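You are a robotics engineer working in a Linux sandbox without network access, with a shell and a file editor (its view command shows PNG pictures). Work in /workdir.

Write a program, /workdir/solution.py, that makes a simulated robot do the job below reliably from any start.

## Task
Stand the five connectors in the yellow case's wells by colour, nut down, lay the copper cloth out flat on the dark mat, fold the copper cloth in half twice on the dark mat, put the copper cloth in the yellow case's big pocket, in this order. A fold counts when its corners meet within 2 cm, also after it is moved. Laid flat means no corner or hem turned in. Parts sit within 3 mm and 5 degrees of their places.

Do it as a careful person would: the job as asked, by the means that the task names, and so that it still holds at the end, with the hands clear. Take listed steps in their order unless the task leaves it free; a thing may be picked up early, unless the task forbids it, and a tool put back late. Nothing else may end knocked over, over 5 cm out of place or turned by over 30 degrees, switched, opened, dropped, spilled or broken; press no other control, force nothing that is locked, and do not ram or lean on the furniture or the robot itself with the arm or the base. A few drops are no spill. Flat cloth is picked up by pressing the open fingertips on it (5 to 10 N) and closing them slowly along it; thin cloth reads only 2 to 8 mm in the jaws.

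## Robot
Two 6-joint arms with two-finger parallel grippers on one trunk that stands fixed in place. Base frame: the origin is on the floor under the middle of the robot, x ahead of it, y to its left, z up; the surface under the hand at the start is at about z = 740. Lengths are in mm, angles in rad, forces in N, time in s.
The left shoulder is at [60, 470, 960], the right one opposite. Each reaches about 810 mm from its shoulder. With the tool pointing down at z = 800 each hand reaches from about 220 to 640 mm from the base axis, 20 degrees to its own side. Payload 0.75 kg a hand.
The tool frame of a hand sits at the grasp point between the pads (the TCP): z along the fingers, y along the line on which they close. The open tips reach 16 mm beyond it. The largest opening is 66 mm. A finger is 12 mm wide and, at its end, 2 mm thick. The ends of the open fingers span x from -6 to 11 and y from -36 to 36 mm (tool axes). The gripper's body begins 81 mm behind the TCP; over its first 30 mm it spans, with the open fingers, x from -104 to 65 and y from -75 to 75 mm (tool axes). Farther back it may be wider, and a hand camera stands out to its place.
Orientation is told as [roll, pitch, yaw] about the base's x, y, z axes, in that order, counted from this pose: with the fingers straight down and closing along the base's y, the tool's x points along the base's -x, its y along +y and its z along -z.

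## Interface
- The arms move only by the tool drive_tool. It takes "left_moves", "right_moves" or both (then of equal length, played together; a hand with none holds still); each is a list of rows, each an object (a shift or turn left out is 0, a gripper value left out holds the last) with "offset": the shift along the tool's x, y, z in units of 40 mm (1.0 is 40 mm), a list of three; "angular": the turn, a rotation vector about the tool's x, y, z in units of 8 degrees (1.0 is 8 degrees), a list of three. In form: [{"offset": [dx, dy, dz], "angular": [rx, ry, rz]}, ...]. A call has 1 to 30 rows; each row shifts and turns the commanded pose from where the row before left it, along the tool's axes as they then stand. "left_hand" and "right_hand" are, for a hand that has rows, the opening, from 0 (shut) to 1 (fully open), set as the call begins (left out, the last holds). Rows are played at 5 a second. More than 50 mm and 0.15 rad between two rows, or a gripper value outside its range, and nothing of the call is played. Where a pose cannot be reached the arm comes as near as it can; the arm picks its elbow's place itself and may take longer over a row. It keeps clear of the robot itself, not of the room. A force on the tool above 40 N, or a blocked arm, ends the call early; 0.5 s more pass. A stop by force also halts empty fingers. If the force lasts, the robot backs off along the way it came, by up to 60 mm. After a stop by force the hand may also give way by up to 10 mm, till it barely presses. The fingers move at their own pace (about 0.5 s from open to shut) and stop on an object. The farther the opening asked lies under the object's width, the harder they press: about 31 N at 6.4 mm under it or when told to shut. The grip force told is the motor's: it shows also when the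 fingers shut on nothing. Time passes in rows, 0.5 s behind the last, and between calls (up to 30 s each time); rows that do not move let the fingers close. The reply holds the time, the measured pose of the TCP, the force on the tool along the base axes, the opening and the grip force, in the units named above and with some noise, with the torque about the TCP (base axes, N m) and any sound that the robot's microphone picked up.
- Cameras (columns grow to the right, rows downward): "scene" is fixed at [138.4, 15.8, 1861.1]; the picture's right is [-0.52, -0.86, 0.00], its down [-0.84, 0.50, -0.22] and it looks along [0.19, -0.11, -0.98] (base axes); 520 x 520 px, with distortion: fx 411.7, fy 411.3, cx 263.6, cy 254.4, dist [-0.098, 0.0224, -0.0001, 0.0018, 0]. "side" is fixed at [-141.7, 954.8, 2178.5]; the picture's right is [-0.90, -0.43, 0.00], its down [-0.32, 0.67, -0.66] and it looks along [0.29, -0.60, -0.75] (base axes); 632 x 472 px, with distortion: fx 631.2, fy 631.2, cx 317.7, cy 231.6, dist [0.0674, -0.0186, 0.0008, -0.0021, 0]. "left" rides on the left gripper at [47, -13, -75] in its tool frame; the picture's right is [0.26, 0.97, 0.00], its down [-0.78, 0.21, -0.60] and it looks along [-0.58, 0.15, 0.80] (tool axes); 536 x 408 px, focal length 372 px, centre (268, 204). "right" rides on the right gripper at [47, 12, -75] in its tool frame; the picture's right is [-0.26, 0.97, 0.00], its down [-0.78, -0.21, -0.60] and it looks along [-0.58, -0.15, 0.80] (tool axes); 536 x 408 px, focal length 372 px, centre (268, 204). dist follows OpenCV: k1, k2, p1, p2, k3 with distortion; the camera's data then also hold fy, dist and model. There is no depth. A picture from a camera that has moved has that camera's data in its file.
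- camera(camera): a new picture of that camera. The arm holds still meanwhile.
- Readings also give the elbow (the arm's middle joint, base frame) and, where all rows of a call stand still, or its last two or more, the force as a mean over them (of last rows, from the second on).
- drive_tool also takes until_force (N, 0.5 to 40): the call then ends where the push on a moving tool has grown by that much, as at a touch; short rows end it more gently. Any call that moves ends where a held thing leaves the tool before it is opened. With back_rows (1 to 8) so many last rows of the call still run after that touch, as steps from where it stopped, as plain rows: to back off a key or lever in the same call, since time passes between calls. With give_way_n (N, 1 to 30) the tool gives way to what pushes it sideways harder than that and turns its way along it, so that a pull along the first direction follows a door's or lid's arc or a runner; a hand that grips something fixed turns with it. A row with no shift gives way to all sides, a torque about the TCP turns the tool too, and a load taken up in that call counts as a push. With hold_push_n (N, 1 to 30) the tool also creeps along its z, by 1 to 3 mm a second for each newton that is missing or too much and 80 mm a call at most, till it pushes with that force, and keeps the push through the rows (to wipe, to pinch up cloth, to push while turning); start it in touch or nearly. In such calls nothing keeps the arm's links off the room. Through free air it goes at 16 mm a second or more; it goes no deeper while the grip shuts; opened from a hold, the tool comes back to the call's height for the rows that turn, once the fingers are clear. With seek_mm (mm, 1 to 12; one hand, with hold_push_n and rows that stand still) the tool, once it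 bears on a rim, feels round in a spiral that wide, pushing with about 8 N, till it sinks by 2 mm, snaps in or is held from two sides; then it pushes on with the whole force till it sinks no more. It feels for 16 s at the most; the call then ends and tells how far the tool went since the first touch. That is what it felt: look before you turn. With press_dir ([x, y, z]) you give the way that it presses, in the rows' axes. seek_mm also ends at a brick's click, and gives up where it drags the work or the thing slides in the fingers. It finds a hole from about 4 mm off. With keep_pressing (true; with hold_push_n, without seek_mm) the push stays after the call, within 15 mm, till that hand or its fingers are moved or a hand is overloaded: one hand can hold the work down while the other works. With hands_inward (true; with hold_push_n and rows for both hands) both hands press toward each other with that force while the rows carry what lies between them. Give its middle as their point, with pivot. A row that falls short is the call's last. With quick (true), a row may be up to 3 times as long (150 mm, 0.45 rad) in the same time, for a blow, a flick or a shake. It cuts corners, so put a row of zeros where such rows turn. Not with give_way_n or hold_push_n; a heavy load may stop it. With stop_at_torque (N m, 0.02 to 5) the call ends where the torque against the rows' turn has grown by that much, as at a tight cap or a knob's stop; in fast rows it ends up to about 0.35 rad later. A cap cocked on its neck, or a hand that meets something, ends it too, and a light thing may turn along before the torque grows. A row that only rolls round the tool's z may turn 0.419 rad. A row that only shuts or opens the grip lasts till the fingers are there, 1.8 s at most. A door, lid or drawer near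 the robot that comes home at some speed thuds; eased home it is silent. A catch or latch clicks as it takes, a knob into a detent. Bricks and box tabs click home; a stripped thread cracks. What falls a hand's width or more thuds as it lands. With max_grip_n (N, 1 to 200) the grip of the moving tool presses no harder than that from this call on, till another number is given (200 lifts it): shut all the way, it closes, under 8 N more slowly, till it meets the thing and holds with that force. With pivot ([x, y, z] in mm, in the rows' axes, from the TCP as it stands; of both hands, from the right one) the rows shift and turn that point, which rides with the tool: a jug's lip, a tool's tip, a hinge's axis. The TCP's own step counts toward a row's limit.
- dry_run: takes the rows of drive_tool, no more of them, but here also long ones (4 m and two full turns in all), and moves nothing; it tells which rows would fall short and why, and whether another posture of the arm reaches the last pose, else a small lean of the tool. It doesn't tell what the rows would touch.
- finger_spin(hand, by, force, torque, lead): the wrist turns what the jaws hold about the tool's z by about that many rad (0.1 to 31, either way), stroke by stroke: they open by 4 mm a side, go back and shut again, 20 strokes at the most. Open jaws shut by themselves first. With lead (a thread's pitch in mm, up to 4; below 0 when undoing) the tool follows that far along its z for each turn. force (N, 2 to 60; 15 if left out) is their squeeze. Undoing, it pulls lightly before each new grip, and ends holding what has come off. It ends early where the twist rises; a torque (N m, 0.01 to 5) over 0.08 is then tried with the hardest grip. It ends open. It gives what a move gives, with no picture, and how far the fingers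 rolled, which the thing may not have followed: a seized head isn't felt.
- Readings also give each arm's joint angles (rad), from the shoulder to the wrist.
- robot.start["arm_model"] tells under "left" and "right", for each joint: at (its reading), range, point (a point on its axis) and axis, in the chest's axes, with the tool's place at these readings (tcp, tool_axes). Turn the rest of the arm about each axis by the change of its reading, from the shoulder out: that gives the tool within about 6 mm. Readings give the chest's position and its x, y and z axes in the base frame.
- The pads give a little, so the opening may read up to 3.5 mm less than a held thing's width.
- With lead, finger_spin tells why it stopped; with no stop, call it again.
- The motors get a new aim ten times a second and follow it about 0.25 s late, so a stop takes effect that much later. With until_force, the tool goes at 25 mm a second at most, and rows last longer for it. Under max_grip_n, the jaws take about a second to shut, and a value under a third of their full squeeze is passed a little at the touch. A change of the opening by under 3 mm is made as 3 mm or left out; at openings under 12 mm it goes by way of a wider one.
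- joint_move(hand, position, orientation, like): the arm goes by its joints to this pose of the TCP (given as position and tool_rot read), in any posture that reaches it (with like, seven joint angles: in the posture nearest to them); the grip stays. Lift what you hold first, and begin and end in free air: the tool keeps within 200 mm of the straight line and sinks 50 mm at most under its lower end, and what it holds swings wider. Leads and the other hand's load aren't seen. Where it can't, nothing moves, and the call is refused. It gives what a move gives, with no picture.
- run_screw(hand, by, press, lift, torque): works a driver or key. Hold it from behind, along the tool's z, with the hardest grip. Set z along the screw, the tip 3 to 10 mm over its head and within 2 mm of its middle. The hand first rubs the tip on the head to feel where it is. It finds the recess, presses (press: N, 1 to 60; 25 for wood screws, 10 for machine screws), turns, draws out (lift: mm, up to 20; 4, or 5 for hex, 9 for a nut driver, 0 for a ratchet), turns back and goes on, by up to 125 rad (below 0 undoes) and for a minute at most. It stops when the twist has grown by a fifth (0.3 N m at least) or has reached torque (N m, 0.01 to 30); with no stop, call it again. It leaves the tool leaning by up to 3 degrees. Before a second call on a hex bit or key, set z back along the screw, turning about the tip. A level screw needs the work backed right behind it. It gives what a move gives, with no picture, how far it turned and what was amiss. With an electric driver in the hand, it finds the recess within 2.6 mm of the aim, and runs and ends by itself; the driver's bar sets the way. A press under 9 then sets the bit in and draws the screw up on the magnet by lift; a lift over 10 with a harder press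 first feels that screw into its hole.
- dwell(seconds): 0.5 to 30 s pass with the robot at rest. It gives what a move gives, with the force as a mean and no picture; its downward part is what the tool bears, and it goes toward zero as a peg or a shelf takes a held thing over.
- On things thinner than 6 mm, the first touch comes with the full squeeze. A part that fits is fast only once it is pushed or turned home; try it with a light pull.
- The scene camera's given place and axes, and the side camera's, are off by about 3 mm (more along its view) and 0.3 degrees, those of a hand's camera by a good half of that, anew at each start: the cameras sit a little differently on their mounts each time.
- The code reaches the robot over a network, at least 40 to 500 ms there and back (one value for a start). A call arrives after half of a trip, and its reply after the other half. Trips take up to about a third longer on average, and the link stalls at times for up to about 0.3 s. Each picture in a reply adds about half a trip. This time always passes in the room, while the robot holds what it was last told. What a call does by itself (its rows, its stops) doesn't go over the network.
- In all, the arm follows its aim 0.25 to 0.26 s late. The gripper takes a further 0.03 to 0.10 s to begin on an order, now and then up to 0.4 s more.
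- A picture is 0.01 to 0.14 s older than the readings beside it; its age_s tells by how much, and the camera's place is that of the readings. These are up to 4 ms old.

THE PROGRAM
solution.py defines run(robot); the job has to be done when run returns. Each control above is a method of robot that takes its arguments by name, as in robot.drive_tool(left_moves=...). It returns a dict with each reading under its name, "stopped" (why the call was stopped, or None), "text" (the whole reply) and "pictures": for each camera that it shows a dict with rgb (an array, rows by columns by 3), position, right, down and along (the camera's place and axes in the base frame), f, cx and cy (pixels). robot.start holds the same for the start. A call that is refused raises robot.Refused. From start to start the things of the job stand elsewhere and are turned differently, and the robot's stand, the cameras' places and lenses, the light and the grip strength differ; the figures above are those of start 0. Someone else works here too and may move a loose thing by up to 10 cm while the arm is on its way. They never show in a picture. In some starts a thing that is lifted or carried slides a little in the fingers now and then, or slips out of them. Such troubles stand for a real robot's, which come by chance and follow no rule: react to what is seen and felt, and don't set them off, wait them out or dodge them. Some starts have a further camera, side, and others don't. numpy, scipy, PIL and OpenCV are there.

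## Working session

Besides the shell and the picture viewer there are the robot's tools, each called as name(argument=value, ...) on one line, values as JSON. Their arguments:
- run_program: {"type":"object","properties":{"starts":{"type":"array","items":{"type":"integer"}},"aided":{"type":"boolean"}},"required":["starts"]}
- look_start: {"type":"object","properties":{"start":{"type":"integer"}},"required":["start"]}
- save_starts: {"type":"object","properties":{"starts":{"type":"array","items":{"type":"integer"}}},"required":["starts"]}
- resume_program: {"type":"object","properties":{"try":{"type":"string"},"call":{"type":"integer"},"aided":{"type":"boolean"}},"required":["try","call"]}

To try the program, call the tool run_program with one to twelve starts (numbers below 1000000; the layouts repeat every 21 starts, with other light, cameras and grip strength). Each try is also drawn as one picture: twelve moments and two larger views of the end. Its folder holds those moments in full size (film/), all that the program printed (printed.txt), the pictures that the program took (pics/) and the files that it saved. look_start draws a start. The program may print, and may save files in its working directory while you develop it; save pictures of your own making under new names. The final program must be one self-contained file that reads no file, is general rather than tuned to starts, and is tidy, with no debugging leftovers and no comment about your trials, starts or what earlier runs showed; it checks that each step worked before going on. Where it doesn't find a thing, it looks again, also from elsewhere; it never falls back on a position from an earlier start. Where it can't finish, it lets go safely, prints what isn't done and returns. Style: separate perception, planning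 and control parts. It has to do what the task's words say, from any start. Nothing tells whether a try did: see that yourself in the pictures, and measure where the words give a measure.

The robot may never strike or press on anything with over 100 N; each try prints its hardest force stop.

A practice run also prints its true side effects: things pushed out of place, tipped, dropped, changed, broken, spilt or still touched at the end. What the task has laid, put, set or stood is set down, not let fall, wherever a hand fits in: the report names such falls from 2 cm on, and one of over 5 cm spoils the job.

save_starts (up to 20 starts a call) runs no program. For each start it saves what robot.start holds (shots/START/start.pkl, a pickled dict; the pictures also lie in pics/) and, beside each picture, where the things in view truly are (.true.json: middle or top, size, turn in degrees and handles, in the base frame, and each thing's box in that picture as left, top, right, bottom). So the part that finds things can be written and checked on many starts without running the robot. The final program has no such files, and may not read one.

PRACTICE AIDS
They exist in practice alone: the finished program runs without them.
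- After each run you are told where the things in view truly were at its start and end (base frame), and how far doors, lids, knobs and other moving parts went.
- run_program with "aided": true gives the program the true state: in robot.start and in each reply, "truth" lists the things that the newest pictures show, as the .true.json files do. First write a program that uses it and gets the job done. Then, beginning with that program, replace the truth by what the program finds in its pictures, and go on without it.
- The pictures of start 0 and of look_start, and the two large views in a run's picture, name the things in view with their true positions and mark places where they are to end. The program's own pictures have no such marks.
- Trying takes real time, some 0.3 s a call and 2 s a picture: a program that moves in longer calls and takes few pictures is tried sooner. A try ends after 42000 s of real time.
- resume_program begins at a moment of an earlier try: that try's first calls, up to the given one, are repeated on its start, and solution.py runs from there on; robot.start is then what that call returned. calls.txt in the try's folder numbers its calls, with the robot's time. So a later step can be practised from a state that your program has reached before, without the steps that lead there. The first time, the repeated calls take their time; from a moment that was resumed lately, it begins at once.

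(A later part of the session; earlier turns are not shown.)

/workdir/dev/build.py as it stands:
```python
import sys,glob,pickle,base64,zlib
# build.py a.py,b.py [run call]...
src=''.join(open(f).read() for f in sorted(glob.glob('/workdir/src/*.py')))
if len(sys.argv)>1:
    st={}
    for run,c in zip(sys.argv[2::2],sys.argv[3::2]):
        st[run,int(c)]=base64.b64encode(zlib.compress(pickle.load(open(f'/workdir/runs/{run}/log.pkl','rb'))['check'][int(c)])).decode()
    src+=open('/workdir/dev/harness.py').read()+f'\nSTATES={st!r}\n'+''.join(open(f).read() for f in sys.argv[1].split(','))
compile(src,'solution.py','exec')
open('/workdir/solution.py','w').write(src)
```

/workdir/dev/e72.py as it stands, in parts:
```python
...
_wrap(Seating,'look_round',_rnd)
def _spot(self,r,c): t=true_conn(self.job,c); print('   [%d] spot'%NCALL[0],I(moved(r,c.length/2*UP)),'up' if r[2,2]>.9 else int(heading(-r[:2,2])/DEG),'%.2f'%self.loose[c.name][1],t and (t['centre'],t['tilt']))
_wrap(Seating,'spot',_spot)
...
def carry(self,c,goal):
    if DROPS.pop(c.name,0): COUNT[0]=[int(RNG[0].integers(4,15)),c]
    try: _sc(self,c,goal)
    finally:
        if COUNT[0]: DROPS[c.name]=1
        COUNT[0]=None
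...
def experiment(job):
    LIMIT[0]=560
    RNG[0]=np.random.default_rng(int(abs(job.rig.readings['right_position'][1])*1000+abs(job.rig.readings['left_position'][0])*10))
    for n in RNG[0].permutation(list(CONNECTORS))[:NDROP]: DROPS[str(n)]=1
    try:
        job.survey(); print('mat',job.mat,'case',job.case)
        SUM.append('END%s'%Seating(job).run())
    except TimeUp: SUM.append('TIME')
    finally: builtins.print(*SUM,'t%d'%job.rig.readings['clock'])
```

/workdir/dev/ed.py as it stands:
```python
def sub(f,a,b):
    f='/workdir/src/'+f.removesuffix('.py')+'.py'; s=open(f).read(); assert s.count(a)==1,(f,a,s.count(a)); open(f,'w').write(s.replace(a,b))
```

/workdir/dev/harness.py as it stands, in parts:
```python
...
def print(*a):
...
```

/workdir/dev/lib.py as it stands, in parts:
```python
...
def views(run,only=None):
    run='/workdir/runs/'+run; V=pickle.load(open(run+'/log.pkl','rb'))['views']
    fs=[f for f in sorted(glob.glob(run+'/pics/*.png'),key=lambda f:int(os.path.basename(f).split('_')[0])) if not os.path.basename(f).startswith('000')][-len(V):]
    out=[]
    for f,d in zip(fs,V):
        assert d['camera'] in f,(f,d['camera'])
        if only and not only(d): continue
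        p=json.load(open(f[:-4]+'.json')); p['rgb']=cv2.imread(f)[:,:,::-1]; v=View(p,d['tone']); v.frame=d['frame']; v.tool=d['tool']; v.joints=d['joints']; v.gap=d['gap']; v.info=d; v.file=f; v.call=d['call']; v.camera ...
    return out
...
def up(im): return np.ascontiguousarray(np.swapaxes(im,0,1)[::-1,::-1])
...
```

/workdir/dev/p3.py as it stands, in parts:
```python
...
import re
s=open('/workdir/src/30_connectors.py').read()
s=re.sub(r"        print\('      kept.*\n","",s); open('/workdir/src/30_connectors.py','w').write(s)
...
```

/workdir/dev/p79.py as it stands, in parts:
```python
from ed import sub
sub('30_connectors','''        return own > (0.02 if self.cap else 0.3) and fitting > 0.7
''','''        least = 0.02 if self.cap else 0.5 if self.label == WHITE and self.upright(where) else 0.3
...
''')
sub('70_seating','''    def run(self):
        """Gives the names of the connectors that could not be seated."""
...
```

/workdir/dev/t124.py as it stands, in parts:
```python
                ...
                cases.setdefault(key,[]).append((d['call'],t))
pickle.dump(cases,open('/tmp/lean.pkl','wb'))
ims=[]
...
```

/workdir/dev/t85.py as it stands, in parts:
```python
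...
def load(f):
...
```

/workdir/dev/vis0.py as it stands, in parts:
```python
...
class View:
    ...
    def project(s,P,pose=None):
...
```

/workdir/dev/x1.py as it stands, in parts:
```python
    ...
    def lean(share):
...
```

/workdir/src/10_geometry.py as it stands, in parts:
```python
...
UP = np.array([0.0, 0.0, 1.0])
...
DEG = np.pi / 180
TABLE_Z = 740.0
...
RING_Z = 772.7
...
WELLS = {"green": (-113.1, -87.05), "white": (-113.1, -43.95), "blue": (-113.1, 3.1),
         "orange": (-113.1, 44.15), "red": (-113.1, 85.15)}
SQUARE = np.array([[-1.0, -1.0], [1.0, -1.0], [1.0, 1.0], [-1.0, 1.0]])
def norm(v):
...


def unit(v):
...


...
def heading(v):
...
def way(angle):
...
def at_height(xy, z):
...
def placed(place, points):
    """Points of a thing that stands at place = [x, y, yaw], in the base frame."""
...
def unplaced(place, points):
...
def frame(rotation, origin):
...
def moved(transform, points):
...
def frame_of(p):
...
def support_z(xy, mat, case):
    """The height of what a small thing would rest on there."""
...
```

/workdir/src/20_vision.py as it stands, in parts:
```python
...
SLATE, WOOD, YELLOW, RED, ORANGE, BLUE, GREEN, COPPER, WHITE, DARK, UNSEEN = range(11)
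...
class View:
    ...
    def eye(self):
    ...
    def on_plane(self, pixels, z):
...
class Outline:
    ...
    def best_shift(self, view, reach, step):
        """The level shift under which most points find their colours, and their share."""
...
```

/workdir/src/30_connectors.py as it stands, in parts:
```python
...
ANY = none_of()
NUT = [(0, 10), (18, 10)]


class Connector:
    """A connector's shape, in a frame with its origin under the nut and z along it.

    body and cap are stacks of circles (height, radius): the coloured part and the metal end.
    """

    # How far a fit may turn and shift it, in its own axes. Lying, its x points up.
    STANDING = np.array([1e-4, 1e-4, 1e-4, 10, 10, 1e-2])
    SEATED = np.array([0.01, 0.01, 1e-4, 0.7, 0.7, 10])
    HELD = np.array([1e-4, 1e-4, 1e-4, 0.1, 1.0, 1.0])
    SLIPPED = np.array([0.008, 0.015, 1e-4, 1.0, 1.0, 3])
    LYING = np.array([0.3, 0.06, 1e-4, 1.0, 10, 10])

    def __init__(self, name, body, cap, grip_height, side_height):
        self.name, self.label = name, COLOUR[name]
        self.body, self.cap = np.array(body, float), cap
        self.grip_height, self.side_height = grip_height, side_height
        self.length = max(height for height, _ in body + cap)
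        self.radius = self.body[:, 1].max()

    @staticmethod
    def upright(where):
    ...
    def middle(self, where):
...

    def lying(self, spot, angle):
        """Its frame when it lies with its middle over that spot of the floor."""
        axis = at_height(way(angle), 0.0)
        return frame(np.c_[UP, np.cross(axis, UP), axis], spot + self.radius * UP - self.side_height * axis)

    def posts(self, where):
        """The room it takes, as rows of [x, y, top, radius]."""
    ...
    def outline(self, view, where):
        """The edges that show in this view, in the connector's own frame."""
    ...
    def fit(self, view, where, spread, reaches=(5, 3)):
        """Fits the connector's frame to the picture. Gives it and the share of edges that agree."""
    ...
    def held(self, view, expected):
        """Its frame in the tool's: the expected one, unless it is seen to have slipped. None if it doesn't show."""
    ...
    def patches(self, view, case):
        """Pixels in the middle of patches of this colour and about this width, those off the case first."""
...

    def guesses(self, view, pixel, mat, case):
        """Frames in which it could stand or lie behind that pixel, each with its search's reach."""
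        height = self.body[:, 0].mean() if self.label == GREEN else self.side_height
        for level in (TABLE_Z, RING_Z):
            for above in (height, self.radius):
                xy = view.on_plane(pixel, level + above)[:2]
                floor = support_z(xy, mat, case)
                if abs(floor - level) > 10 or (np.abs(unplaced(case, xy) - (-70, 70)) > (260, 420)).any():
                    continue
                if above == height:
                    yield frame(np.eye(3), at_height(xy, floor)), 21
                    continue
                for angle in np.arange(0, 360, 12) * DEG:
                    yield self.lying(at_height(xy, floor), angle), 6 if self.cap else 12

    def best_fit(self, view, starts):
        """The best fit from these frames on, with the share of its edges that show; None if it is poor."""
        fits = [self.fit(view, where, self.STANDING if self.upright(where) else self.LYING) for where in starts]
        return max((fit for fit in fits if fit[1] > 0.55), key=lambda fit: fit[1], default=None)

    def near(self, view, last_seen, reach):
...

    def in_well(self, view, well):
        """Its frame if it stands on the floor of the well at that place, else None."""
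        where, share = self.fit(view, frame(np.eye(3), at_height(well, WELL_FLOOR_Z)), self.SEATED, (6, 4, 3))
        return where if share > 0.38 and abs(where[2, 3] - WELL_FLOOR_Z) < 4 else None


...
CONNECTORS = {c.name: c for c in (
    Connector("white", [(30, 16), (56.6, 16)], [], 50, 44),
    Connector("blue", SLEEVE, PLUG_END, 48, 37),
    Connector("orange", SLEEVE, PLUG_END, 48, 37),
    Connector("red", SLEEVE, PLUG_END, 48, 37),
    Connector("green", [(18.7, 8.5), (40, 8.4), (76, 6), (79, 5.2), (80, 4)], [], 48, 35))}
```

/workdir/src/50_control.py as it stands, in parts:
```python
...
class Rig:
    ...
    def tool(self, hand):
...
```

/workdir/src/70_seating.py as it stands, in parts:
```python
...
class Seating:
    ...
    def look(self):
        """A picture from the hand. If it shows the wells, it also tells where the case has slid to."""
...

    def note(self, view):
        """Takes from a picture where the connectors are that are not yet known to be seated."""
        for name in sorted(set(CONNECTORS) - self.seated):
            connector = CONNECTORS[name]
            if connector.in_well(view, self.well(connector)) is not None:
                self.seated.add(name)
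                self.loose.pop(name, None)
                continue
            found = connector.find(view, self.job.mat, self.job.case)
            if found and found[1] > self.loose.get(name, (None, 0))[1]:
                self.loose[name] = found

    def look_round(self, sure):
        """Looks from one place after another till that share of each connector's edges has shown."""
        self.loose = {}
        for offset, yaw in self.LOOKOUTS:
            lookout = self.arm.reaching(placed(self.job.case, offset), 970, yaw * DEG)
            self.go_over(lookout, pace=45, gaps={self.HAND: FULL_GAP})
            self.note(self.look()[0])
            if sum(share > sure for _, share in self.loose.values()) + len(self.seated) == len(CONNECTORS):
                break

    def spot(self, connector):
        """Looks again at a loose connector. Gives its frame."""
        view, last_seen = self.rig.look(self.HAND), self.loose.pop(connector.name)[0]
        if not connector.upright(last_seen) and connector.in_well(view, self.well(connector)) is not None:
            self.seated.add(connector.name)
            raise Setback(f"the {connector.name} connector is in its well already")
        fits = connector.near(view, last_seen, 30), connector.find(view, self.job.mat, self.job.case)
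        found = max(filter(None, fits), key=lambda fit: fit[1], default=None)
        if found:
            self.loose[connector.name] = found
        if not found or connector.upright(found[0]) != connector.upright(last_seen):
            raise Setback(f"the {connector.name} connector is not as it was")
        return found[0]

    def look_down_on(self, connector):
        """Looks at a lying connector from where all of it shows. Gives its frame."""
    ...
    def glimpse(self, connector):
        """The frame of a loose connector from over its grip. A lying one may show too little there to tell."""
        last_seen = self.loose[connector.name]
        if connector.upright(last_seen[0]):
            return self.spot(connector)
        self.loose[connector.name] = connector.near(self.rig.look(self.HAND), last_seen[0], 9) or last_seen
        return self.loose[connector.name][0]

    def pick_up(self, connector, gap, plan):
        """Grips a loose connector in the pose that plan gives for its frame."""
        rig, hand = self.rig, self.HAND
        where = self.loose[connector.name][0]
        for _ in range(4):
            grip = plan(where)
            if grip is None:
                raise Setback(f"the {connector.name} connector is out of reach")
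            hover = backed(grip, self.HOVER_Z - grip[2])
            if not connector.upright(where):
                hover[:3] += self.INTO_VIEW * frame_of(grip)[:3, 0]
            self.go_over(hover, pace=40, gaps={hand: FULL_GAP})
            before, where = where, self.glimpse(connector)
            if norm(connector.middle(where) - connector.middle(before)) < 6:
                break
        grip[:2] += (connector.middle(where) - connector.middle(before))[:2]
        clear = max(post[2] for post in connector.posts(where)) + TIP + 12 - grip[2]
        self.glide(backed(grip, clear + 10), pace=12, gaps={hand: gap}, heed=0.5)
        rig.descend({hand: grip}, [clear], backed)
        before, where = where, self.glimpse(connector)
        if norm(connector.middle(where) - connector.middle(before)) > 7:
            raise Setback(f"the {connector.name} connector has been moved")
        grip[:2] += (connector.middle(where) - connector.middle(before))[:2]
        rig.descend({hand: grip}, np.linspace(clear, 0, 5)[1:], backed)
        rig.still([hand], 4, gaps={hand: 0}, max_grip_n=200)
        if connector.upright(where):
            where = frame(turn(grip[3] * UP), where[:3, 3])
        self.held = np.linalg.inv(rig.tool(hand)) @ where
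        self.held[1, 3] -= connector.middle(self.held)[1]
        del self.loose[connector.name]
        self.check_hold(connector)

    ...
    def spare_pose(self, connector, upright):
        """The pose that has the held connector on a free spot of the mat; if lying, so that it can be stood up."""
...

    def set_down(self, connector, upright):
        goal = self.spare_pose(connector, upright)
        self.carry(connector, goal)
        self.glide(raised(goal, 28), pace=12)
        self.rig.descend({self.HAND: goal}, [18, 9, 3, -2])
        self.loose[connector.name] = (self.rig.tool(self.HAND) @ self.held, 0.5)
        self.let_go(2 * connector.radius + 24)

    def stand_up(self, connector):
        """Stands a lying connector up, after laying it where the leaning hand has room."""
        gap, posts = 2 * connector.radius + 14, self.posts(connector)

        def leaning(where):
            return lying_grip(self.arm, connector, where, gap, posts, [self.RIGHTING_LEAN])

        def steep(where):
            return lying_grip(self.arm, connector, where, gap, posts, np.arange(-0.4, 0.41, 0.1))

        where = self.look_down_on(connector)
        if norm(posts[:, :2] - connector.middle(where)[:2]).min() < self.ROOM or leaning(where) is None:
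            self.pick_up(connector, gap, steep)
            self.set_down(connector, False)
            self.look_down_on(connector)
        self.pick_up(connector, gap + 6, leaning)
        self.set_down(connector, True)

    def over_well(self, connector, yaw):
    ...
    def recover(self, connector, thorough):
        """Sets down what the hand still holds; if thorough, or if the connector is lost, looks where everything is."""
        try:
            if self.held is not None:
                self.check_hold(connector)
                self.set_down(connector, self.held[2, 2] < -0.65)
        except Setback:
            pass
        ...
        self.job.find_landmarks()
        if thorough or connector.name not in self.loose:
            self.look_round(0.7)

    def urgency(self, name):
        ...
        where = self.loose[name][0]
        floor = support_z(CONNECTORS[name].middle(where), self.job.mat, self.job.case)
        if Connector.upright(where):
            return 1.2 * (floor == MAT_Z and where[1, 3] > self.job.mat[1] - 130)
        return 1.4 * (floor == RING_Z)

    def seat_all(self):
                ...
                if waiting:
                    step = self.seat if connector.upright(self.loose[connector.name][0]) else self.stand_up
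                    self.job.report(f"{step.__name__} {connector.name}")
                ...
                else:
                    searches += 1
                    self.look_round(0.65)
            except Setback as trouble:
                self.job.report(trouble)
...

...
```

View /workdir/pics/a.png

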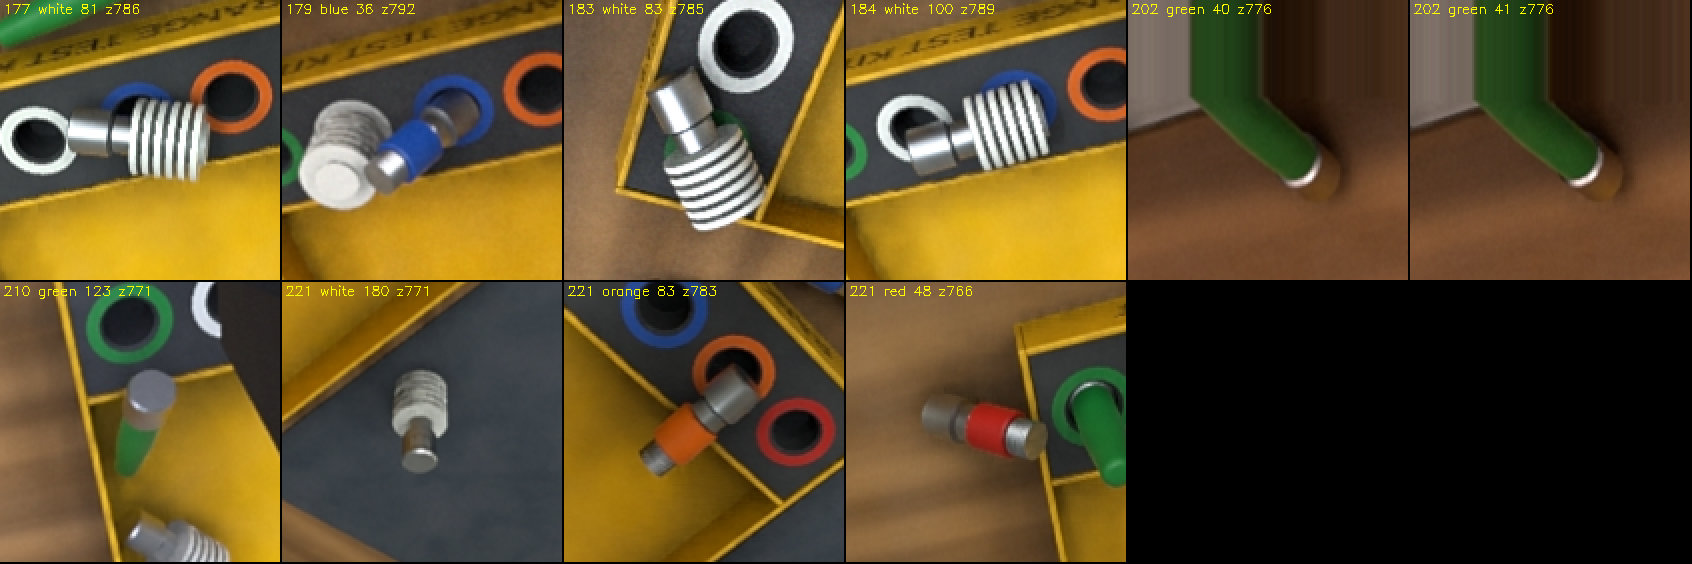

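```bash
cd /workdir; sed -n 1,285p src/20_vision.py
```

```text
# ======================================================================================
# Perception: pictures, colours and the landmarks (mat and case)
# ======================================================================================

SLATE, WOOD, YELLOW, RED, ORANGE, BLUE, GREEN, COPPER, WHITE, DARK, UNSEEN = range(11)
SLATE_CHROMA = (-0.10, -0.10)
# What the labels look like, as log(red / green) and log(green / blue).
SAMPLES = [(SLATE, SLATE_CHROMA), (WOOD, (0.27, 0.42)), (COPPER, (0.50, 0.48)),
           (YELLOW, (0.24, 1.25)), (YELLOW, (0.22, 1.9)), (RED, (1.30, 0.05)), (RED, (1.35, 0.6)),
           (ORANGE, (0.78, 0.95)), (ORANGE, (0.8, 1.4)), (ORANGE, (0.85, 2.0)),
           (BLUE, (-0.70, -0.70)), (BLUE, (-0.35, -0.62)), (GREEN, (-0.95, 0.55)), (GREEN, (-0.6, 1.0))]
LEAST_CONTRAST = 0.15
COLOUR = {"green": GREEN, "white": WHITE, "blue": BLUE, "orange": ORANGE, "red": RED}


def any_of(*labels):
    return sum(1 << k for k in set(labels))


def none_of(*labels):
    return any_of(*range(UNSEEN)) & ~any_of(*labels)


class View:
    """A picture with its camera. tone is the colour cast and the mat's brightness in it."""

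    def __init__(self, picture, tone=None):
        self.rgb = picture["rgb"].astype(np.float32)
        self.logs = np.log(cv2.GaussianBlur(self.rgb, (0, 0), 0.7) + 4)
        self.focal = np.array([picture["f"], picture.get("fy", picture["f"])])
        self.centre = np.array([picture["cx"], picture["cy"]]) - 0.5
        self.lens = np.array(picture.get("dist", np.zeros(5)), float)
        axes = np.array([picture["right"], picture["down"], picture["along"]]).T
        self.read_frame = frame(Rotation.from_matrix(axes).as_matrix(), picture["position"])
        self.frame = self.read_frame
        self.joints = self.tool = None
        self.set_tone((0.0, 0.0, 65.0) if tone is None else tone)

    def set_tone(self, tone):
        self.tone = tone
        logs = self.logs
        self.chroma = logs[..., :2] - logs[..., 1:] - np.float32(tone[:2])
        self.light = (np.exp(logs.max(-1)) - 4) / np.float32(tone[2])
        a, b = self.chroma[..., 0], self.chroma[..., 1]
        nearest = np.argmin([(a - p) ** 2 + (b - q) ** 2 for _, (p, q) in SAMPLES], 0)
        labels = np.array([label for label, _ in SAMPLES], np.uint8)[nearest]
        labels[(labels == SLATE) & (self.light > 1.6)] = WHITE
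        labels[self.light < np.where(np.isin(labels, (RED, BLUE, GREEN)), 0.35, 0.56)] = DARK
        self.labels = labels

    @property
    def eye(self):
        return self.frame[:3, 3]

    def project(self, points, camera=None):
        camera = self.frame if camera is None else camera
        local = (np.asarray(points, float) - camera[:3, 3]) @ camera[:3, :3]
        flat = np.clip(local[..., :2] / np.maximum(local[..., 2:], 1e-3), -3, 3)
        if self.lens.any():
            k1, k2, p1, p2, k3 = self.lens
            x, y = flat[..., 0], flat[..., 1]
            r = np.minimum(x * x + y * y, 1.2)
            gain = 1 + r * (k1 + r * (k2 + r * k3))
            flat = np.stack([x * gain + 2 * p1 * x * y + p2 * (r + 2 * x * x),
                             y * gain + 2 * p2 * x * y + p1 * (r + 2 * y * y)], -1)
        return flat * self.focal + self.centre

    def rays(self, pixels):
        flat = (np.asarray(pixels, float) - self.centre) / self.focal
        if self.lens.any() and flat.size:
            flat = cv2.undistortPoints(flat.reshape(-1, 1, 2), np.eye(3), self.lens).reshape(flat.shape)
        return at_height(flat, 1.0) @ self.frame[:3, :3].T

    def on_plane(self, pixels, z):
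        rays = self.rays(pixels)
        return self.eye + rays * ((z - self.eye[2]) / np.minimum(rays[..., 2:], -1e-3))

    def pick(self, image, pixels, outside):
        """Values of an image of this view at the nearest pixels."""
        rows, columns = image.shape[:2]
        x, y = np.rint(pixels[..., 0]).astype(int), np.rint(pixels[..., 1]).astype(int)
        values = image[np.clip(y, 0, rows - 1), np.clip(x, 0, columns - 1)]
        values[(x < 0) | (x >= columns) | (y < 0) | (y >= rows)] = outside
        return values

    def shows(self, pixels, label_sets):
        return (label_sets >> self.pick(self.labels, pixels, UNSEEN).astype(int)) & 1 > 0

    def contrast(self, pixels, others):
        return norm(self.pick(self.logs, pixels, 0) - self.pick(self.logs, others, 0))

    def sample(self, image, pixels):
        return cv2.remap(image, pixels.astype(np.float32), None, cv2.INTER_LINEAR,
                         borderMode=cv2.BORDER_REPLICATE)

    def tone_on(self, mat):
        """Colour cast and brightness as the mat shows them; None if too little of it shows."""
        grid = np.mgrid[-170:171:10, -170:171:10].reshape(2, -1).T
        pixels = self.project(at_height(placed(mat, grid), MAT_Z))
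        pixels = pixels[self.shows(pixels, any_of(SLATE))]
        if len(pixels) < 150:
            return None
        cast = np.median(self.pick(self.chroma, pixels, 0), 0) - SLATE_CHROMA + self.tone[:2]
        return (*cast, np.percentile(self.pick(self.light, pixels, 0), 65) * self.tone[2])


class Outline:
    """Points on edges, with the ways outward and along, and the colours on either side."""

    def __init__(self, points, outward, along, inside, outside, rim=False):
        self.points, self.outward, self.along = points, outward, along
        self.inside, self.outside, self.rim = (np.broadcast_to(part, len(points))
                                               for part in (inside, outside, rim))

    @staticmethod
    def level(points, outward, *sides):
        return Outline(points, at_height(outward, 0.0), at_height(left_of(outward), 0.0), *sides)

    @staticmethod
    def box(half, z, count, *sides):
        along = np.linspace(0.04, 0.96, count)[:, None]
        corners = SQUARE * half
        ends = list(zip(corners, np.roll(corners, -1, 0)))
        points = np.vstack([a + along * (b - a) for a, b in ends])
        outward = np.repeat([-left_of(unit(b - a)) for a, b in ends], count, 0)
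        return Outline.level(at_height(points, z), outward, *sides)

    @staticmethod
    def circle(middle, radius, z, count, *sides):
        outward = way(np.arange(count) * 2 * np.pi / count).T
        return Outline.level(at_height(np.array(middle) + radius * outward, z), outward, *sides)

    def parts(self):
        return self.points, self.outward, self.along, self.inside, self.outside, self.rim

    def __add__(self, other):
        return Outline(*(np.concatenate(pair) for pair in zip(self.parts(), other.parts())))

    def __getitem__(self, which):
        return Outline(*(part[which] for part in self.parts()))

    def moved(self, transform):
        rotation = transform[:3, :3].T
        return Outline(moved(transform, self.points), self.outward @ rotation, self.along @ rotation,
                       *self.parts()[3:])

    def at(self, place):
        return self.moved(twist(np.r_[0, 0, place[2], place[:2], 0]))

    def usable(self, view):
        """False where a rim's own wall shows behind it, or a point lies behind the camera."""
        to_eye = view.eye - self.points
        facing = (to_eye * self.outward).sum(1) > -5
        return ~(self.rim & facing) & (to_eye @ view.frame[:3, 2] < -20)

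    def in_view(self, view, camera=None):
        """Pixels of the points, and the outward normals in the picture."""
        pixels = view.project(self.points, camera)
        along = view.project(self.points + self.along, camera) - pixels
        outward = view.project(self.points + self.outward, camera) - pixels
        normals = left_of(unit(along))
        return pixels, normals * np.sign((normals * outward).sum(1))[:, None]

    def find(self, view, reach, camera=None):
        """Searches across each edge. Gives which were found, their pixels and their normals."""
        pixels, normals = self.in_view(view, camera)
        steps = np.arange(-reach - 3, reach + 3.01, 0.5)
        line = pixels[:, None] + steps[None, :, None] * normals[:, None]
        colours = view.sample(view.rgb, line)
        slope = np.pad(norm(colours[:, 2:] - colours[:, :-2]), ((0, 0), (1, 1)))
        fits = np.pad(view.shows(line, self.inside[:, None])[:, :-10]
                      & view.shows(line, self.outside[:, None])[:, 10:], ((0, 0), (5, 5)))
        nearest = steps[np.where(fits, np.abs(steps), np.inf).argmin(1)]
        peak = np.where(fits & (np.abs(steps - nearest[:, None]) < 4), slope, -1).argmax(1)
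        window = np.clip(peak, 3, len(steps) - 4)[:, None] + np.arange(-3, 4)
        weights = np.take_along_axis(slope, window, 1)
        weights = np.maximum(weights - 0.3 * weights[:, 3:4], 0) + 1e-9
        shift = (weights * steps[window]).sum(1) / weights.sum(1)
        pixels = pixels + shift[:, None] * normals
        sharp = view.contrast(pixels - 2 * normals, pixels + 2 * normals) > LEAST_CONTRAST
        return fits.any(1) & sharp & self.usable(view), pixels, normals

    def agreeing(self, view):
        """Which of the points lie on an edge with their colours."""
        found, pixels, _ = self.find(view, 3)
        return found & (norm(pixels - view.project(self.points)) < 1.6)

    def shares(self, view, shifts, width):
        """For each shift, the share of points that then have their colours width mm to either side."""
        inner, outer = (view.project(self.points + side * self.outward + shifts[:, None])
                        for side in (-width, width))
        fits = view.shows(inner, self.inside) & view.shows(outer, self.outside)
        return (fits & (view.contrast(inner, outer) > 1.5 * LEAST_CONTRAST) & self.usable(view)).mean(1)

    def best_shift(self, view, reach, step):
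        """The level shift under which most points find their colours, and their share."""
        shifts = at_height(np.mgrid[-reach:reach + 0.1:step, -reach:reach + 0.1:step].reshape(2, -1).T, 0.0)
        shares = self.shares(view, shifts, step)
        return shifts[(shares - 1e-4 * norm(shifts)).argmax()], shares.max()


def case_outline():
    outline = Outline.box(CASE_HALF, CASE_RIM_Z, 30, any_of(YELLOW), any_of(WOOD, SLATE), True)
    for name, middle in WELLS.items():
        ring, foam = any_of(COLOUR[name]), any_of(SLATE, DARK)
        outline += Outline.circle(middle, RING_OUTER, RING_Z, 20, ring, foam)
        outline += Outline.circle(middle, RING_INNER, RING_Z, 12, foam, ring)
    return outline


MAT_OUTLINE = Outline.box(MAT_HALF, MAT_Z, 40, any_of(SLATE), any_of(WOOD))
CASE_OUTLINE = case_outline()


def fit_outline(view, model, start, spread, reaches):
    """Fits x so that model(x) = (outline, camera frame) lies on the picture's edges.

    Gives x and the matches (which points, their pixels, their normals), or None.
    """
    x = np.array(start, float)
    for reach in reaches:
        outline, camera = model(x)
        found, pixels, normals = outline.find(view, reach, camera)
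        if found.sum() < 15:
            return None
        slack = reach / 5

        def misses(y):
            outline, camera = model(y)
            off = view.project(outline.points[found], camera) - pixels[found]
            off = (off * normals[found]).sum(1) / slack
            return np.r_[0.5 * np.sign(off) * np.sqrt(np.log1p(off ** 2)), (y - start) / spread]

        x = least_squares(misses, x, x_scale=spread, max_nfev=15).x
    return x, (found, pixels[found], normals[found])


def best_camera_turn(view, outline, reach):
    """The turn of the camera, within reach, under which most of the outline finds its colours."""
    outline = outline[outline.usable(view)]
    pixels, normals = outline.in_view(view)
    rays = [view.rays(pixels + side * 5 * normals) for side in (-1, 1)]
    tilts = np.arange(-reach, reach + 1e-6, 0.9 * DEG)
    best, best_score = np.zeros(3), -np.inf
    for rotvec in itertools.product(tilts, tilts, np.linspace(-reach, reach, 5) * 0.6):
        camera = view.frame @ frame(turn(rotvec), np.zeros(3))
        inner, outer = (view.project(view.eye + 100 * r, camera) for r in rays)
        score = (view.shows(inner, outline.inside) & view.shows(outer, outline.outside)).sum()
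        if score - 40 * norm(rotvec) > best_score:
            best, best_score = np.array(rotvec), score - 40 * norm(rotvec)
    return best


def match_landmarks(view, outline, doubt):
    """Finds the landmarks' edges in a picture whose camera is known to within doubt (rad)."""
    start = np.r_[best_camera_turn(view, outline, doubt), 0, 0, 0]
    spread = np.array([0.05, 0.05, 0.05, 10, 10, 10])
    fit = fit_outline(view, lambda x: (outline, view.frame @ twist(x)), start, spread,
                      (20, 10, 5, 3))
    return fit and fit[1]


class Plan:
    """A grid of square cells on the table, for maps seen from above."""

    def __init__(self, low, high, cell):
        self.low, self.cell = np.array(low, float), cell
        xs, ys = (np.arange(a, b, cell) for a, b in zip(low, high))
        self.xy = np.stack(np.meshgrid(xs, ys), -1)
        self.shape = self.xy.shape[:2]

    def to_cells(self, xy):
        return (np.asarray(xy, float)[..., :2] - self.low) / self.cell

    def to_xy(self, cells):
        return np.asarray(cells, float) * self.cell + self.low

    def holds(self, xy):
        cells = self.to_cells(xy)
        return ((cells >= 0) & (cells <= np.array(self.shape[::-1]) - 1)).all(-1)

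    def labels(self, view, z):
        return view.pick(view.labels, view.project(at_height(self.xy, z)), UNSEEN)
```

```bash
cd /workdir/dev; cp -r ../src ../old/src_079; cat > p80.py <<'EOF'
from ed import sub
f='30_connectors'
sub(f,'''NUT = [(0, 10), (18, 10)]

''','''NUT = [(0, 10), (18, 10)]
STANDING, LYING, ASKEW = "standing", "lying", "askew"


def posture(where):
    """How a connector with that frame rests; askew, it leans on something."""
    return STANDING if where[2, 2] > 0.985 else LYING if abs(where[2, 2]) < 0.15 else ASKEW

''')
sub(f,'''    STANDING = np.array([1e-4, 1e-4, 1e-4, 10, 10, 1e-2])
''','''    LOOSE = {STANDING: np.array([1e-4, 1e-4, 1e-4, 10, 10, 1e-2]), LYING: np.array([0.3, 0.06, 1e-4, 1.0, 10, 10]),
             ASKEW: np.array([0.15, 0.2, 1e-4, 5, 5, 5])}
''')
sub(f,'''    LYING = np.array([0.3, 0.06, 1e-4, 1.0, 10, 10])
''','''    # The slopes of its axis at which an askew connector is looked for.
    RISES = (-0.55, -0.2, 0.2, 0.5, 0.8, 1.1)
''')
sub(f,'''    def lying(self, spot, angle):
        """Its frame when it lies with its middle over that spot of the floor."""
        axis = at_height(way(angle), 0.0)
        return frame(np.c_[UP, np.cross(axis, UP), axis], spot + self.radius * UP - self.side_height * axis)
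''','''    def along(self, axis, middle):
        """Its frame with that axis and middle, and with x up."""
        across = unit(np.cross(axis, UP))
        return frame(np.c_[np.cross(across, axis), across, axis], middle - self.side_height * axis)

    def middle_height(self, rise):
        """How high its middle is over the floor that its lower end rests on."""
        lower_part = self.side_height if rise > 0 else self.length - self.side_height
        return self.radius * np.cos(rise) + lower_part * abs(np.sin(rise))

    def lying(self, spot, angle, rise=0.0):
        """Its frame when it lies with its middle over that spot of the floor."""
        return self.along(np.r_[np.cos(rise) * way(angle), np.sin(rise)], spot + self.middle_height(rise) * UP)
''')
a=open('/workdir/src/30_connectors.py').read()
old=a[a.index('    def guesses('):a.index('    def in_well(')]
sub(f,old,'''    def guesses(self, view, pixel, mat, case, rises):
        """Frames in which it could rest behind that pixel, each with its search's reach. Standing, it has no rise."""
        standing = self.body[:, 0].mean() if self.label == GREEN else self.side_height
        for level, rise in itertools.product((TABLE_Z, RING_Z), rises):
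            xy = view.on_plane(pixel, level + (standing if rise is None else self.middle_height(rise)))[:2]
            floor = support_z(xy, mat, case)
            if (np.abs(unplaced(case, xy) - (-70, 70)) > (260, 420)).any():
                continue
            if abs(floor - level) > 10:
                if not rise or level == RING_Z:
                    continue
                floor = level
            if rise is None:
                yield frame(np.eye(3), at_height(xy, floor)), 21
                continue
            for angle in np.linspace(0, 2 * np.pi, int(31 * np.cos(rise)) - 1, endpoint=False):
                yield self.lying(at_height(xy, floor), angle, rise), 6 if self.cap else 12

    def best_fit(self, view, starts):
        """The best fit from these frames on, with its score; None if it is poor.

        The score is the share of its edges that show, less a little where it was free to lean.
        """
        fits = []
        for start in starts:
            where, share = self.fit(view, start, self.LOOSE[posture(start)])
            if posture(start) == ASKEW:
                where, share = self.along(where[:3, 2], self.middle(where)), share - 0.08
            fits.append((where, share))
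        return max((fit for fit in fits if fit[1] > 0.55), key=lambda fit: fit[1], default=None)

    def near(self, view, last_seen, reach):
        """Its fit within reach of where it was last seen, or None."""
        shift, _ = self.outline(view, last_seen).moved(last_seen).best_shift(view, reach, 1.5)
        return self.best_fit(view, [last_seen, frame(np.eye(3), shift) @ last_seen])

    def search(self, view, mat, case, rises):
        starts = []
        for pixel in self.patches(view, case):
            tried = {STANDING: [], LYING: [], ASKEW: []}
            for where, reach in self.guesses(view, pixel, mat, case, rises):
                shift, share = self.outline(view, where).moved(where).best_shift(view, reach, 1.5)
                tried[posture(where)].append((share, frame(np.eye(3), shift) @ where))
            for guesses in tried.values():
                starts += [where for share, where in sorted(guesses, key=lambda guess: -guess[0])[:3] if share > 0.35]
        well = at_height(placed(case, WELLS[self.name]), RING_Z)
        loose = [where for where in starts if posture(where) != STANDING or norm(where[:3, 3] - well) > 30]
        return self.best_fit(view, loose)

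    def find(self, view, mat, case, thorough):
        """Its fit, wherever it stands or lies outside its well, or None. If thorough, also where it leans."""
        found = self.search(view, mat, case, (None, 0.0))
        if thorough and (found is None or found[1] < 0.75):
            return best_of(found, self.search(view, mat, case, self.RISES))
        return found

''')
sub(f,'''        return max((fit for fit in fits if fit[1] > 0.55), key=lambda fit: fit[1], default=None)
''','''        return best_of(*(fit for fit in fits if fit[1] > 0.55))
''')
sub(f,'''ASKEW


class Connector''','''ASKEW


def best_of(*fits):
    return max(filter(None, fits), key=lambda fit: fit[1], default=None)


class Connector''')
f='70_seating'
sub(f,'''    def note(self, view):''','''    def note(self, view, thorough):''')
sub(f,'''connector.find(view, self.job.mat, self.job.case)
            if found and''','''connector.find(view, self.job.mat, self.job.case, thorough)
            if found and''')
sub(f,'''    def look_round(self, sure):''','''    def look_round(self, sure, thorough=False):''')
sub(f,'''self.note(self.look()[0])''','''self.note(self.look()[0], thorough)''')
sub(f,'''        if not connector.upright(last_seen) and connector.in_well''','''        if posture(last_seen) != STANDING and connector.in_well''')
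sub(f,'''        fits = connector.near(view, last_seen, 30), connector.find(view, self.job.mat, self.job.case)
        found = max(filter(None, fits), key=lambda fit: fit[1], default=None)
''','''        found = best_of(connector.near(view, last_seen, 30), connector.find(view, self.job.mat, self.job.case, True))
''')
sub(f,'''connector.upright(found[0]) != connector.upright(last_seen):''','''(posture(found[0]) == STANDING) != (posture(last_seen) == STANDING):''')
sub(f,'''        if connector.upright(last_seen[0]):''','''        if posture(last_seen[0]) == STANDING:''')
sub(f,'''            if not connector.upright(where):
                hover''','''            if posture(where) != STANDING:
                hover''')
sub(f,'''        if connector.upright(where):
            where = frame(turn''','''        if posture(where) == STANDING:
            where = frame(turn''')
sub(f,'''    def set_down(self, connector, upright):
        goal = self.spare_pose(connector, upright)
''','''    def set_down(self, connector):
        """Stands the held connector on the mat, or lays it there if the hand would have to lean too far."""
        goal = self.spare_pose(connector, self.held[2, 2] < -0.65)
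''')
sub(f,'''(self.rig.tool(self.HAND) @ self.held, 0.5)''','''(frame_of(goal) @ self.held, 0.5)''')
sub(f,'''        """Stands a lying connector up, after''','''        """Stands a connector up, if need be after''')
sub(f,'''        if norm(posts[:, :2] - connector.middle(where)[:2]).min() < self.ROOM or leaning(where) is None:
            self.pick_up(connector, gap, steep)
            self.set_down(connector, False)
            self.look_down_on(connector)
        self.pick_up(connector, gap + 6, leaning)
        self.set_down(connector, True)
''','''        cramped = norm(posts[:, :2] - connector.middle(where)[:2]).min() < self.ROOM
        if cramped or posture(where) == ASKEW or leaning(where) is None:
            self.pick_up(connector, gap, steep)
            self.set_down(connector)
            if posture(self.look_down_on(connector)) != LYING:
                return
        self.pick_up(connector, gap + 6, leaning)
        self.set_down(connector)
''')
sub(f,'''self.set_down(connector, self.held[2, 2] < -0.65)''','''self.set_down(connector)''')
sub(f,'''        if Connector.upright(where):
            return 1.2''','''        if posture(where) == STANDING:
            return 1.2''')
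sub(f,'''self.seat if connector.upright(self.loose[connector.name][0]) else''','''self.seat if posture(self.loose[connector.name][0]) == STANDING else''')
sub(f,'''                    searches += 1
                    self.look_round(0.65)
''','''                    searches += 1
                    self.look_round(0.65, searches > 1)
''')
sub(f,'''        if thorough or connector.name not in self.loose:
            self.look_round(0.7)''','''        if thorough or connector.name not in self.loose:
            self.look_round(0.7, thorough)''')
EOF
PYTHONPATH=. python3 p80.py; python3 lint.py | grep -v 'unused local'; cat > t125.py <<'EOF'
from lib import *
from multiprocessing import Pool
cases=pickle.load(open('/tmp/lean.pkl','rb'))
def one(item):
    (r,n,_),L=item; T=dict(L); c=CONNECTORS[n]; out=[]
    S=pickle.load(open('/workdir/runs/'+r+'/log.pkl','rb'))['check']
    for v in views(r,lambda d:d['call'] in list(T)[:20]):
        t=T[v.call]; j=pickle.loads(S[v.call])['job']; t0=time.process_time()
        f=c.find(v,j['mat'],j['case'],True); dt=time.process_time()-t0
        p=v.project(np.array(t['centre'])); vis=15<p[0]<520 and 15<p[1]<393
        if f: out.append('%d:%.2f t%d %s %.0fs'%(v.call,f[1],np.arccos(f[0][2,2])/DEG,np.rint(moved(f[0],c.length/2*UP)-t['centre']).astype(int).tolist(),dt))
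        elif vis: out.append('%d:- %.0fs'%(v.call,dt))
    return '%s %s tilt %d\n   '%(r,n,t['tilt'])+' | '.join(out)
with Pool(4) as P:
    for s in P.imap(one,list(cases.items())): print(s)
EOF
nproc; time OMP_NUM_THREADS=1 python3 t125.py
```

```text
attrs? set()
long lines 0 of 2766
2
073_start177 white tilt 81
   283:- 2s | 285:- 0s | 291:- 2s | 293:0.78 t89 [-3, 1, 2] 0s | 301:0.61 t87 [8, 28, 2] 2s | 316:0.70 t86 [-2, 1, 2] 2s | 319:- 0s | 325:0.70 t91 [-4, 0, 3] 2s | 327:- 0s
073_start179 blue tilt 36
   96:0.67 t31 [-3, 1, 7] 4s | 98:- 1s | 104:- 4s | 106:- 5s | 114:- 5s | 129:- 5s | 147:0.70 t32 [-2, 1, 5] 5s | 149:- 1s
073_start183 white tilt 83
   64:0.62 t0 [310, 303, -15] 1s | 66:0.68 t81 [-1, -2, 1] 2s | 70:0.69 t87 [-2, -1, 3] 3s | 72:- 3s | 121:0.77 t85 [-2, 0, 3] 1s | 141:- 0s
073_start184 white tilt 100
   64:0.75 t95 [-4, -4, 1] 0s | 66:- 0s | 68:0.65 t95 [-4, -4, 1] 2s | 87:0.73 t96 [-4, -5, 1] 2s | 89:- 0s | 95:0.68 t87 [-6, 26, -1] 2s | 97:- 2s | 105:0.56 t87 [-5, 32, -1] 2s
077_start202 green tilt 41
   177:0.68 t34 [-2, 2, 4] 7s
077_start202 green tilt 44
   210:0.62 t38 [-3, 0, 1] 7s
078_start210 green tilt 123
   198:- 7s | 200:0.76 t122 [7, -2, -1] 11s | 204:0.64 t24 [6, 2, 11] 7s | 206:0.81 t123 [6, -2, 2] 7s | 214:0.78 t123 [6, -1, 3] 9s | 226:- 9s | 228:- 5s
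078_start221 white tilt 180
   176:- 0s | 184:0.72 t102 [9, 7, -7] 1s | 186:0.76 t100 [11, 3, -6] 1s | 188:0.85 t119 [4, 2, 0] 1s | 200:- 0s | 208:0.75 t87 [12, 9, -14] 0s | 210:0.71 t107 [5, 3, -1] 1s | 216:- 0s | 224:0.81 t97 [12, 10, -11] 0s
078_start221 orange tilt 83
   200:0.83 t87 [25, -3, -29] 2s | 208:0.88 t68 [8, 3, -11] 8s | 210:0.69 t68 [2, -2, 0] 7s | 216:0.84 t88 [24, -3, -29] 2s | 218:- 4s | 224:0.82 t68 [6, 2, -9] 7s | 241:0.83 t88 [26, -3, -29] 2s | 243:- 4s | 249:0.84 t68 [7, 2, -9] 7s | 251:0.69 t52 [18, -4, -18] 4s
078_start221 red tilt 48
   241:0.60 t30 [-16, 208, 45] 4s | 243:0.78 t46 [2, -1, 0] 1s | 247:0.74 t47 [2, -2, 0] 1s | 257:0.72 t48 [2, -6, -6] 1s | 269:0.84 t43 [2, -2, 1] 4s | 277:- 5s | 279:0.77 t46 [2, -2, 0] 1s | 283:0.76 t48 [3, -5, -5] 1s
real	2m59.129s
user	5m34.773s
sys	0m1.732s
```

```bash
cd /workdir/dev; cat > p81.py <<'EOF'
from ed import sub
sub('30_connectors','''            floor = support_z(xy, mat, case)
            if (np.abs(unplaced(case, xy) - (-70, 70)) > (260, 420)).any():
                continue
            if abs(floor - level) > 10:
                if not rise or level == RING_Z:
                    continue
                floor = level
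''','''            floors = [support_z(xy + 22 * bool(rise) * step, mat, case) for step in SQUARE]
            floor = min(floors, key=lambda z: abs(z - level))
            if abs(floor - level) > 10 or (np.abs(unplaced(case, xy) - (-70, 70)) > (260, 420)).any():
                continue
''')
EOF
PYTHONPATH=. python3 p81.py; python3 lint.py | grep -v 'unused local'; sed -i "s/list(cases.items())/list(cases.items())[-2:]/; s/Pool(4)/Pool(2)/" t125.py; OMP_NUM_THREADS=1 python3 t125.py
sed -i 's/^NDROP=0/NDROP=2/; s/LIMIT\[0\]=560/LIMIT[0]=800/; s/integers(4,15)/integers(7,15)/' e72.py
python3 - <<'EOF'
s=open('e72.py').read()
s=s.replace("""'up' if r[2,2]>.9 else int(heading(-r[:2,2])/DEG),""","""'tilt %d'%(np.arccos(min(1,r[2,2]))/DEG),int(heading(-r[:2,2])/DEG),""")
open('e72.py','w').write(s)
EOF
python3 build.py c7.py,c8.py,e72.py
```

```text
attrs? set()
long lines 0 of 2763
078_start221 orange tilt 83
   200:0.83 t87 [25, -3, -29] 2s | 208:0.88 t68 [8, 3, -11] 7s | 210:0.69 t68 [2, -2, 0] 7s | 216:0.84 t88 [24, -3, -29] 2s | 218:- 4s | 224:0.82 t68 [6, 2, -9] 7s | 241:0.83 t88 [26, -3, -29] 2s | 243:- 3s | 249:0.84 t68 [7, 2, -9] 7s | 251:0.79 t81 [3, -2, -2] 3s
078_start221 red tilt 48
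   241:0.60 t30 [-16, 208, 45] 4s | 243:0.78 t46 [2, -1, 0] 1s | 247:0.74 t47 [2, -2, 0] 1s | 257:0.72 t48 [2, -6, -6] 1s | 269:0.84 t43 [2, -2, 1] 4s | 277:- 4s | 279:0.77 t46 [2, -2, 0] 1s | 283:0.76 t48 [3, -5, -5] 1s
```

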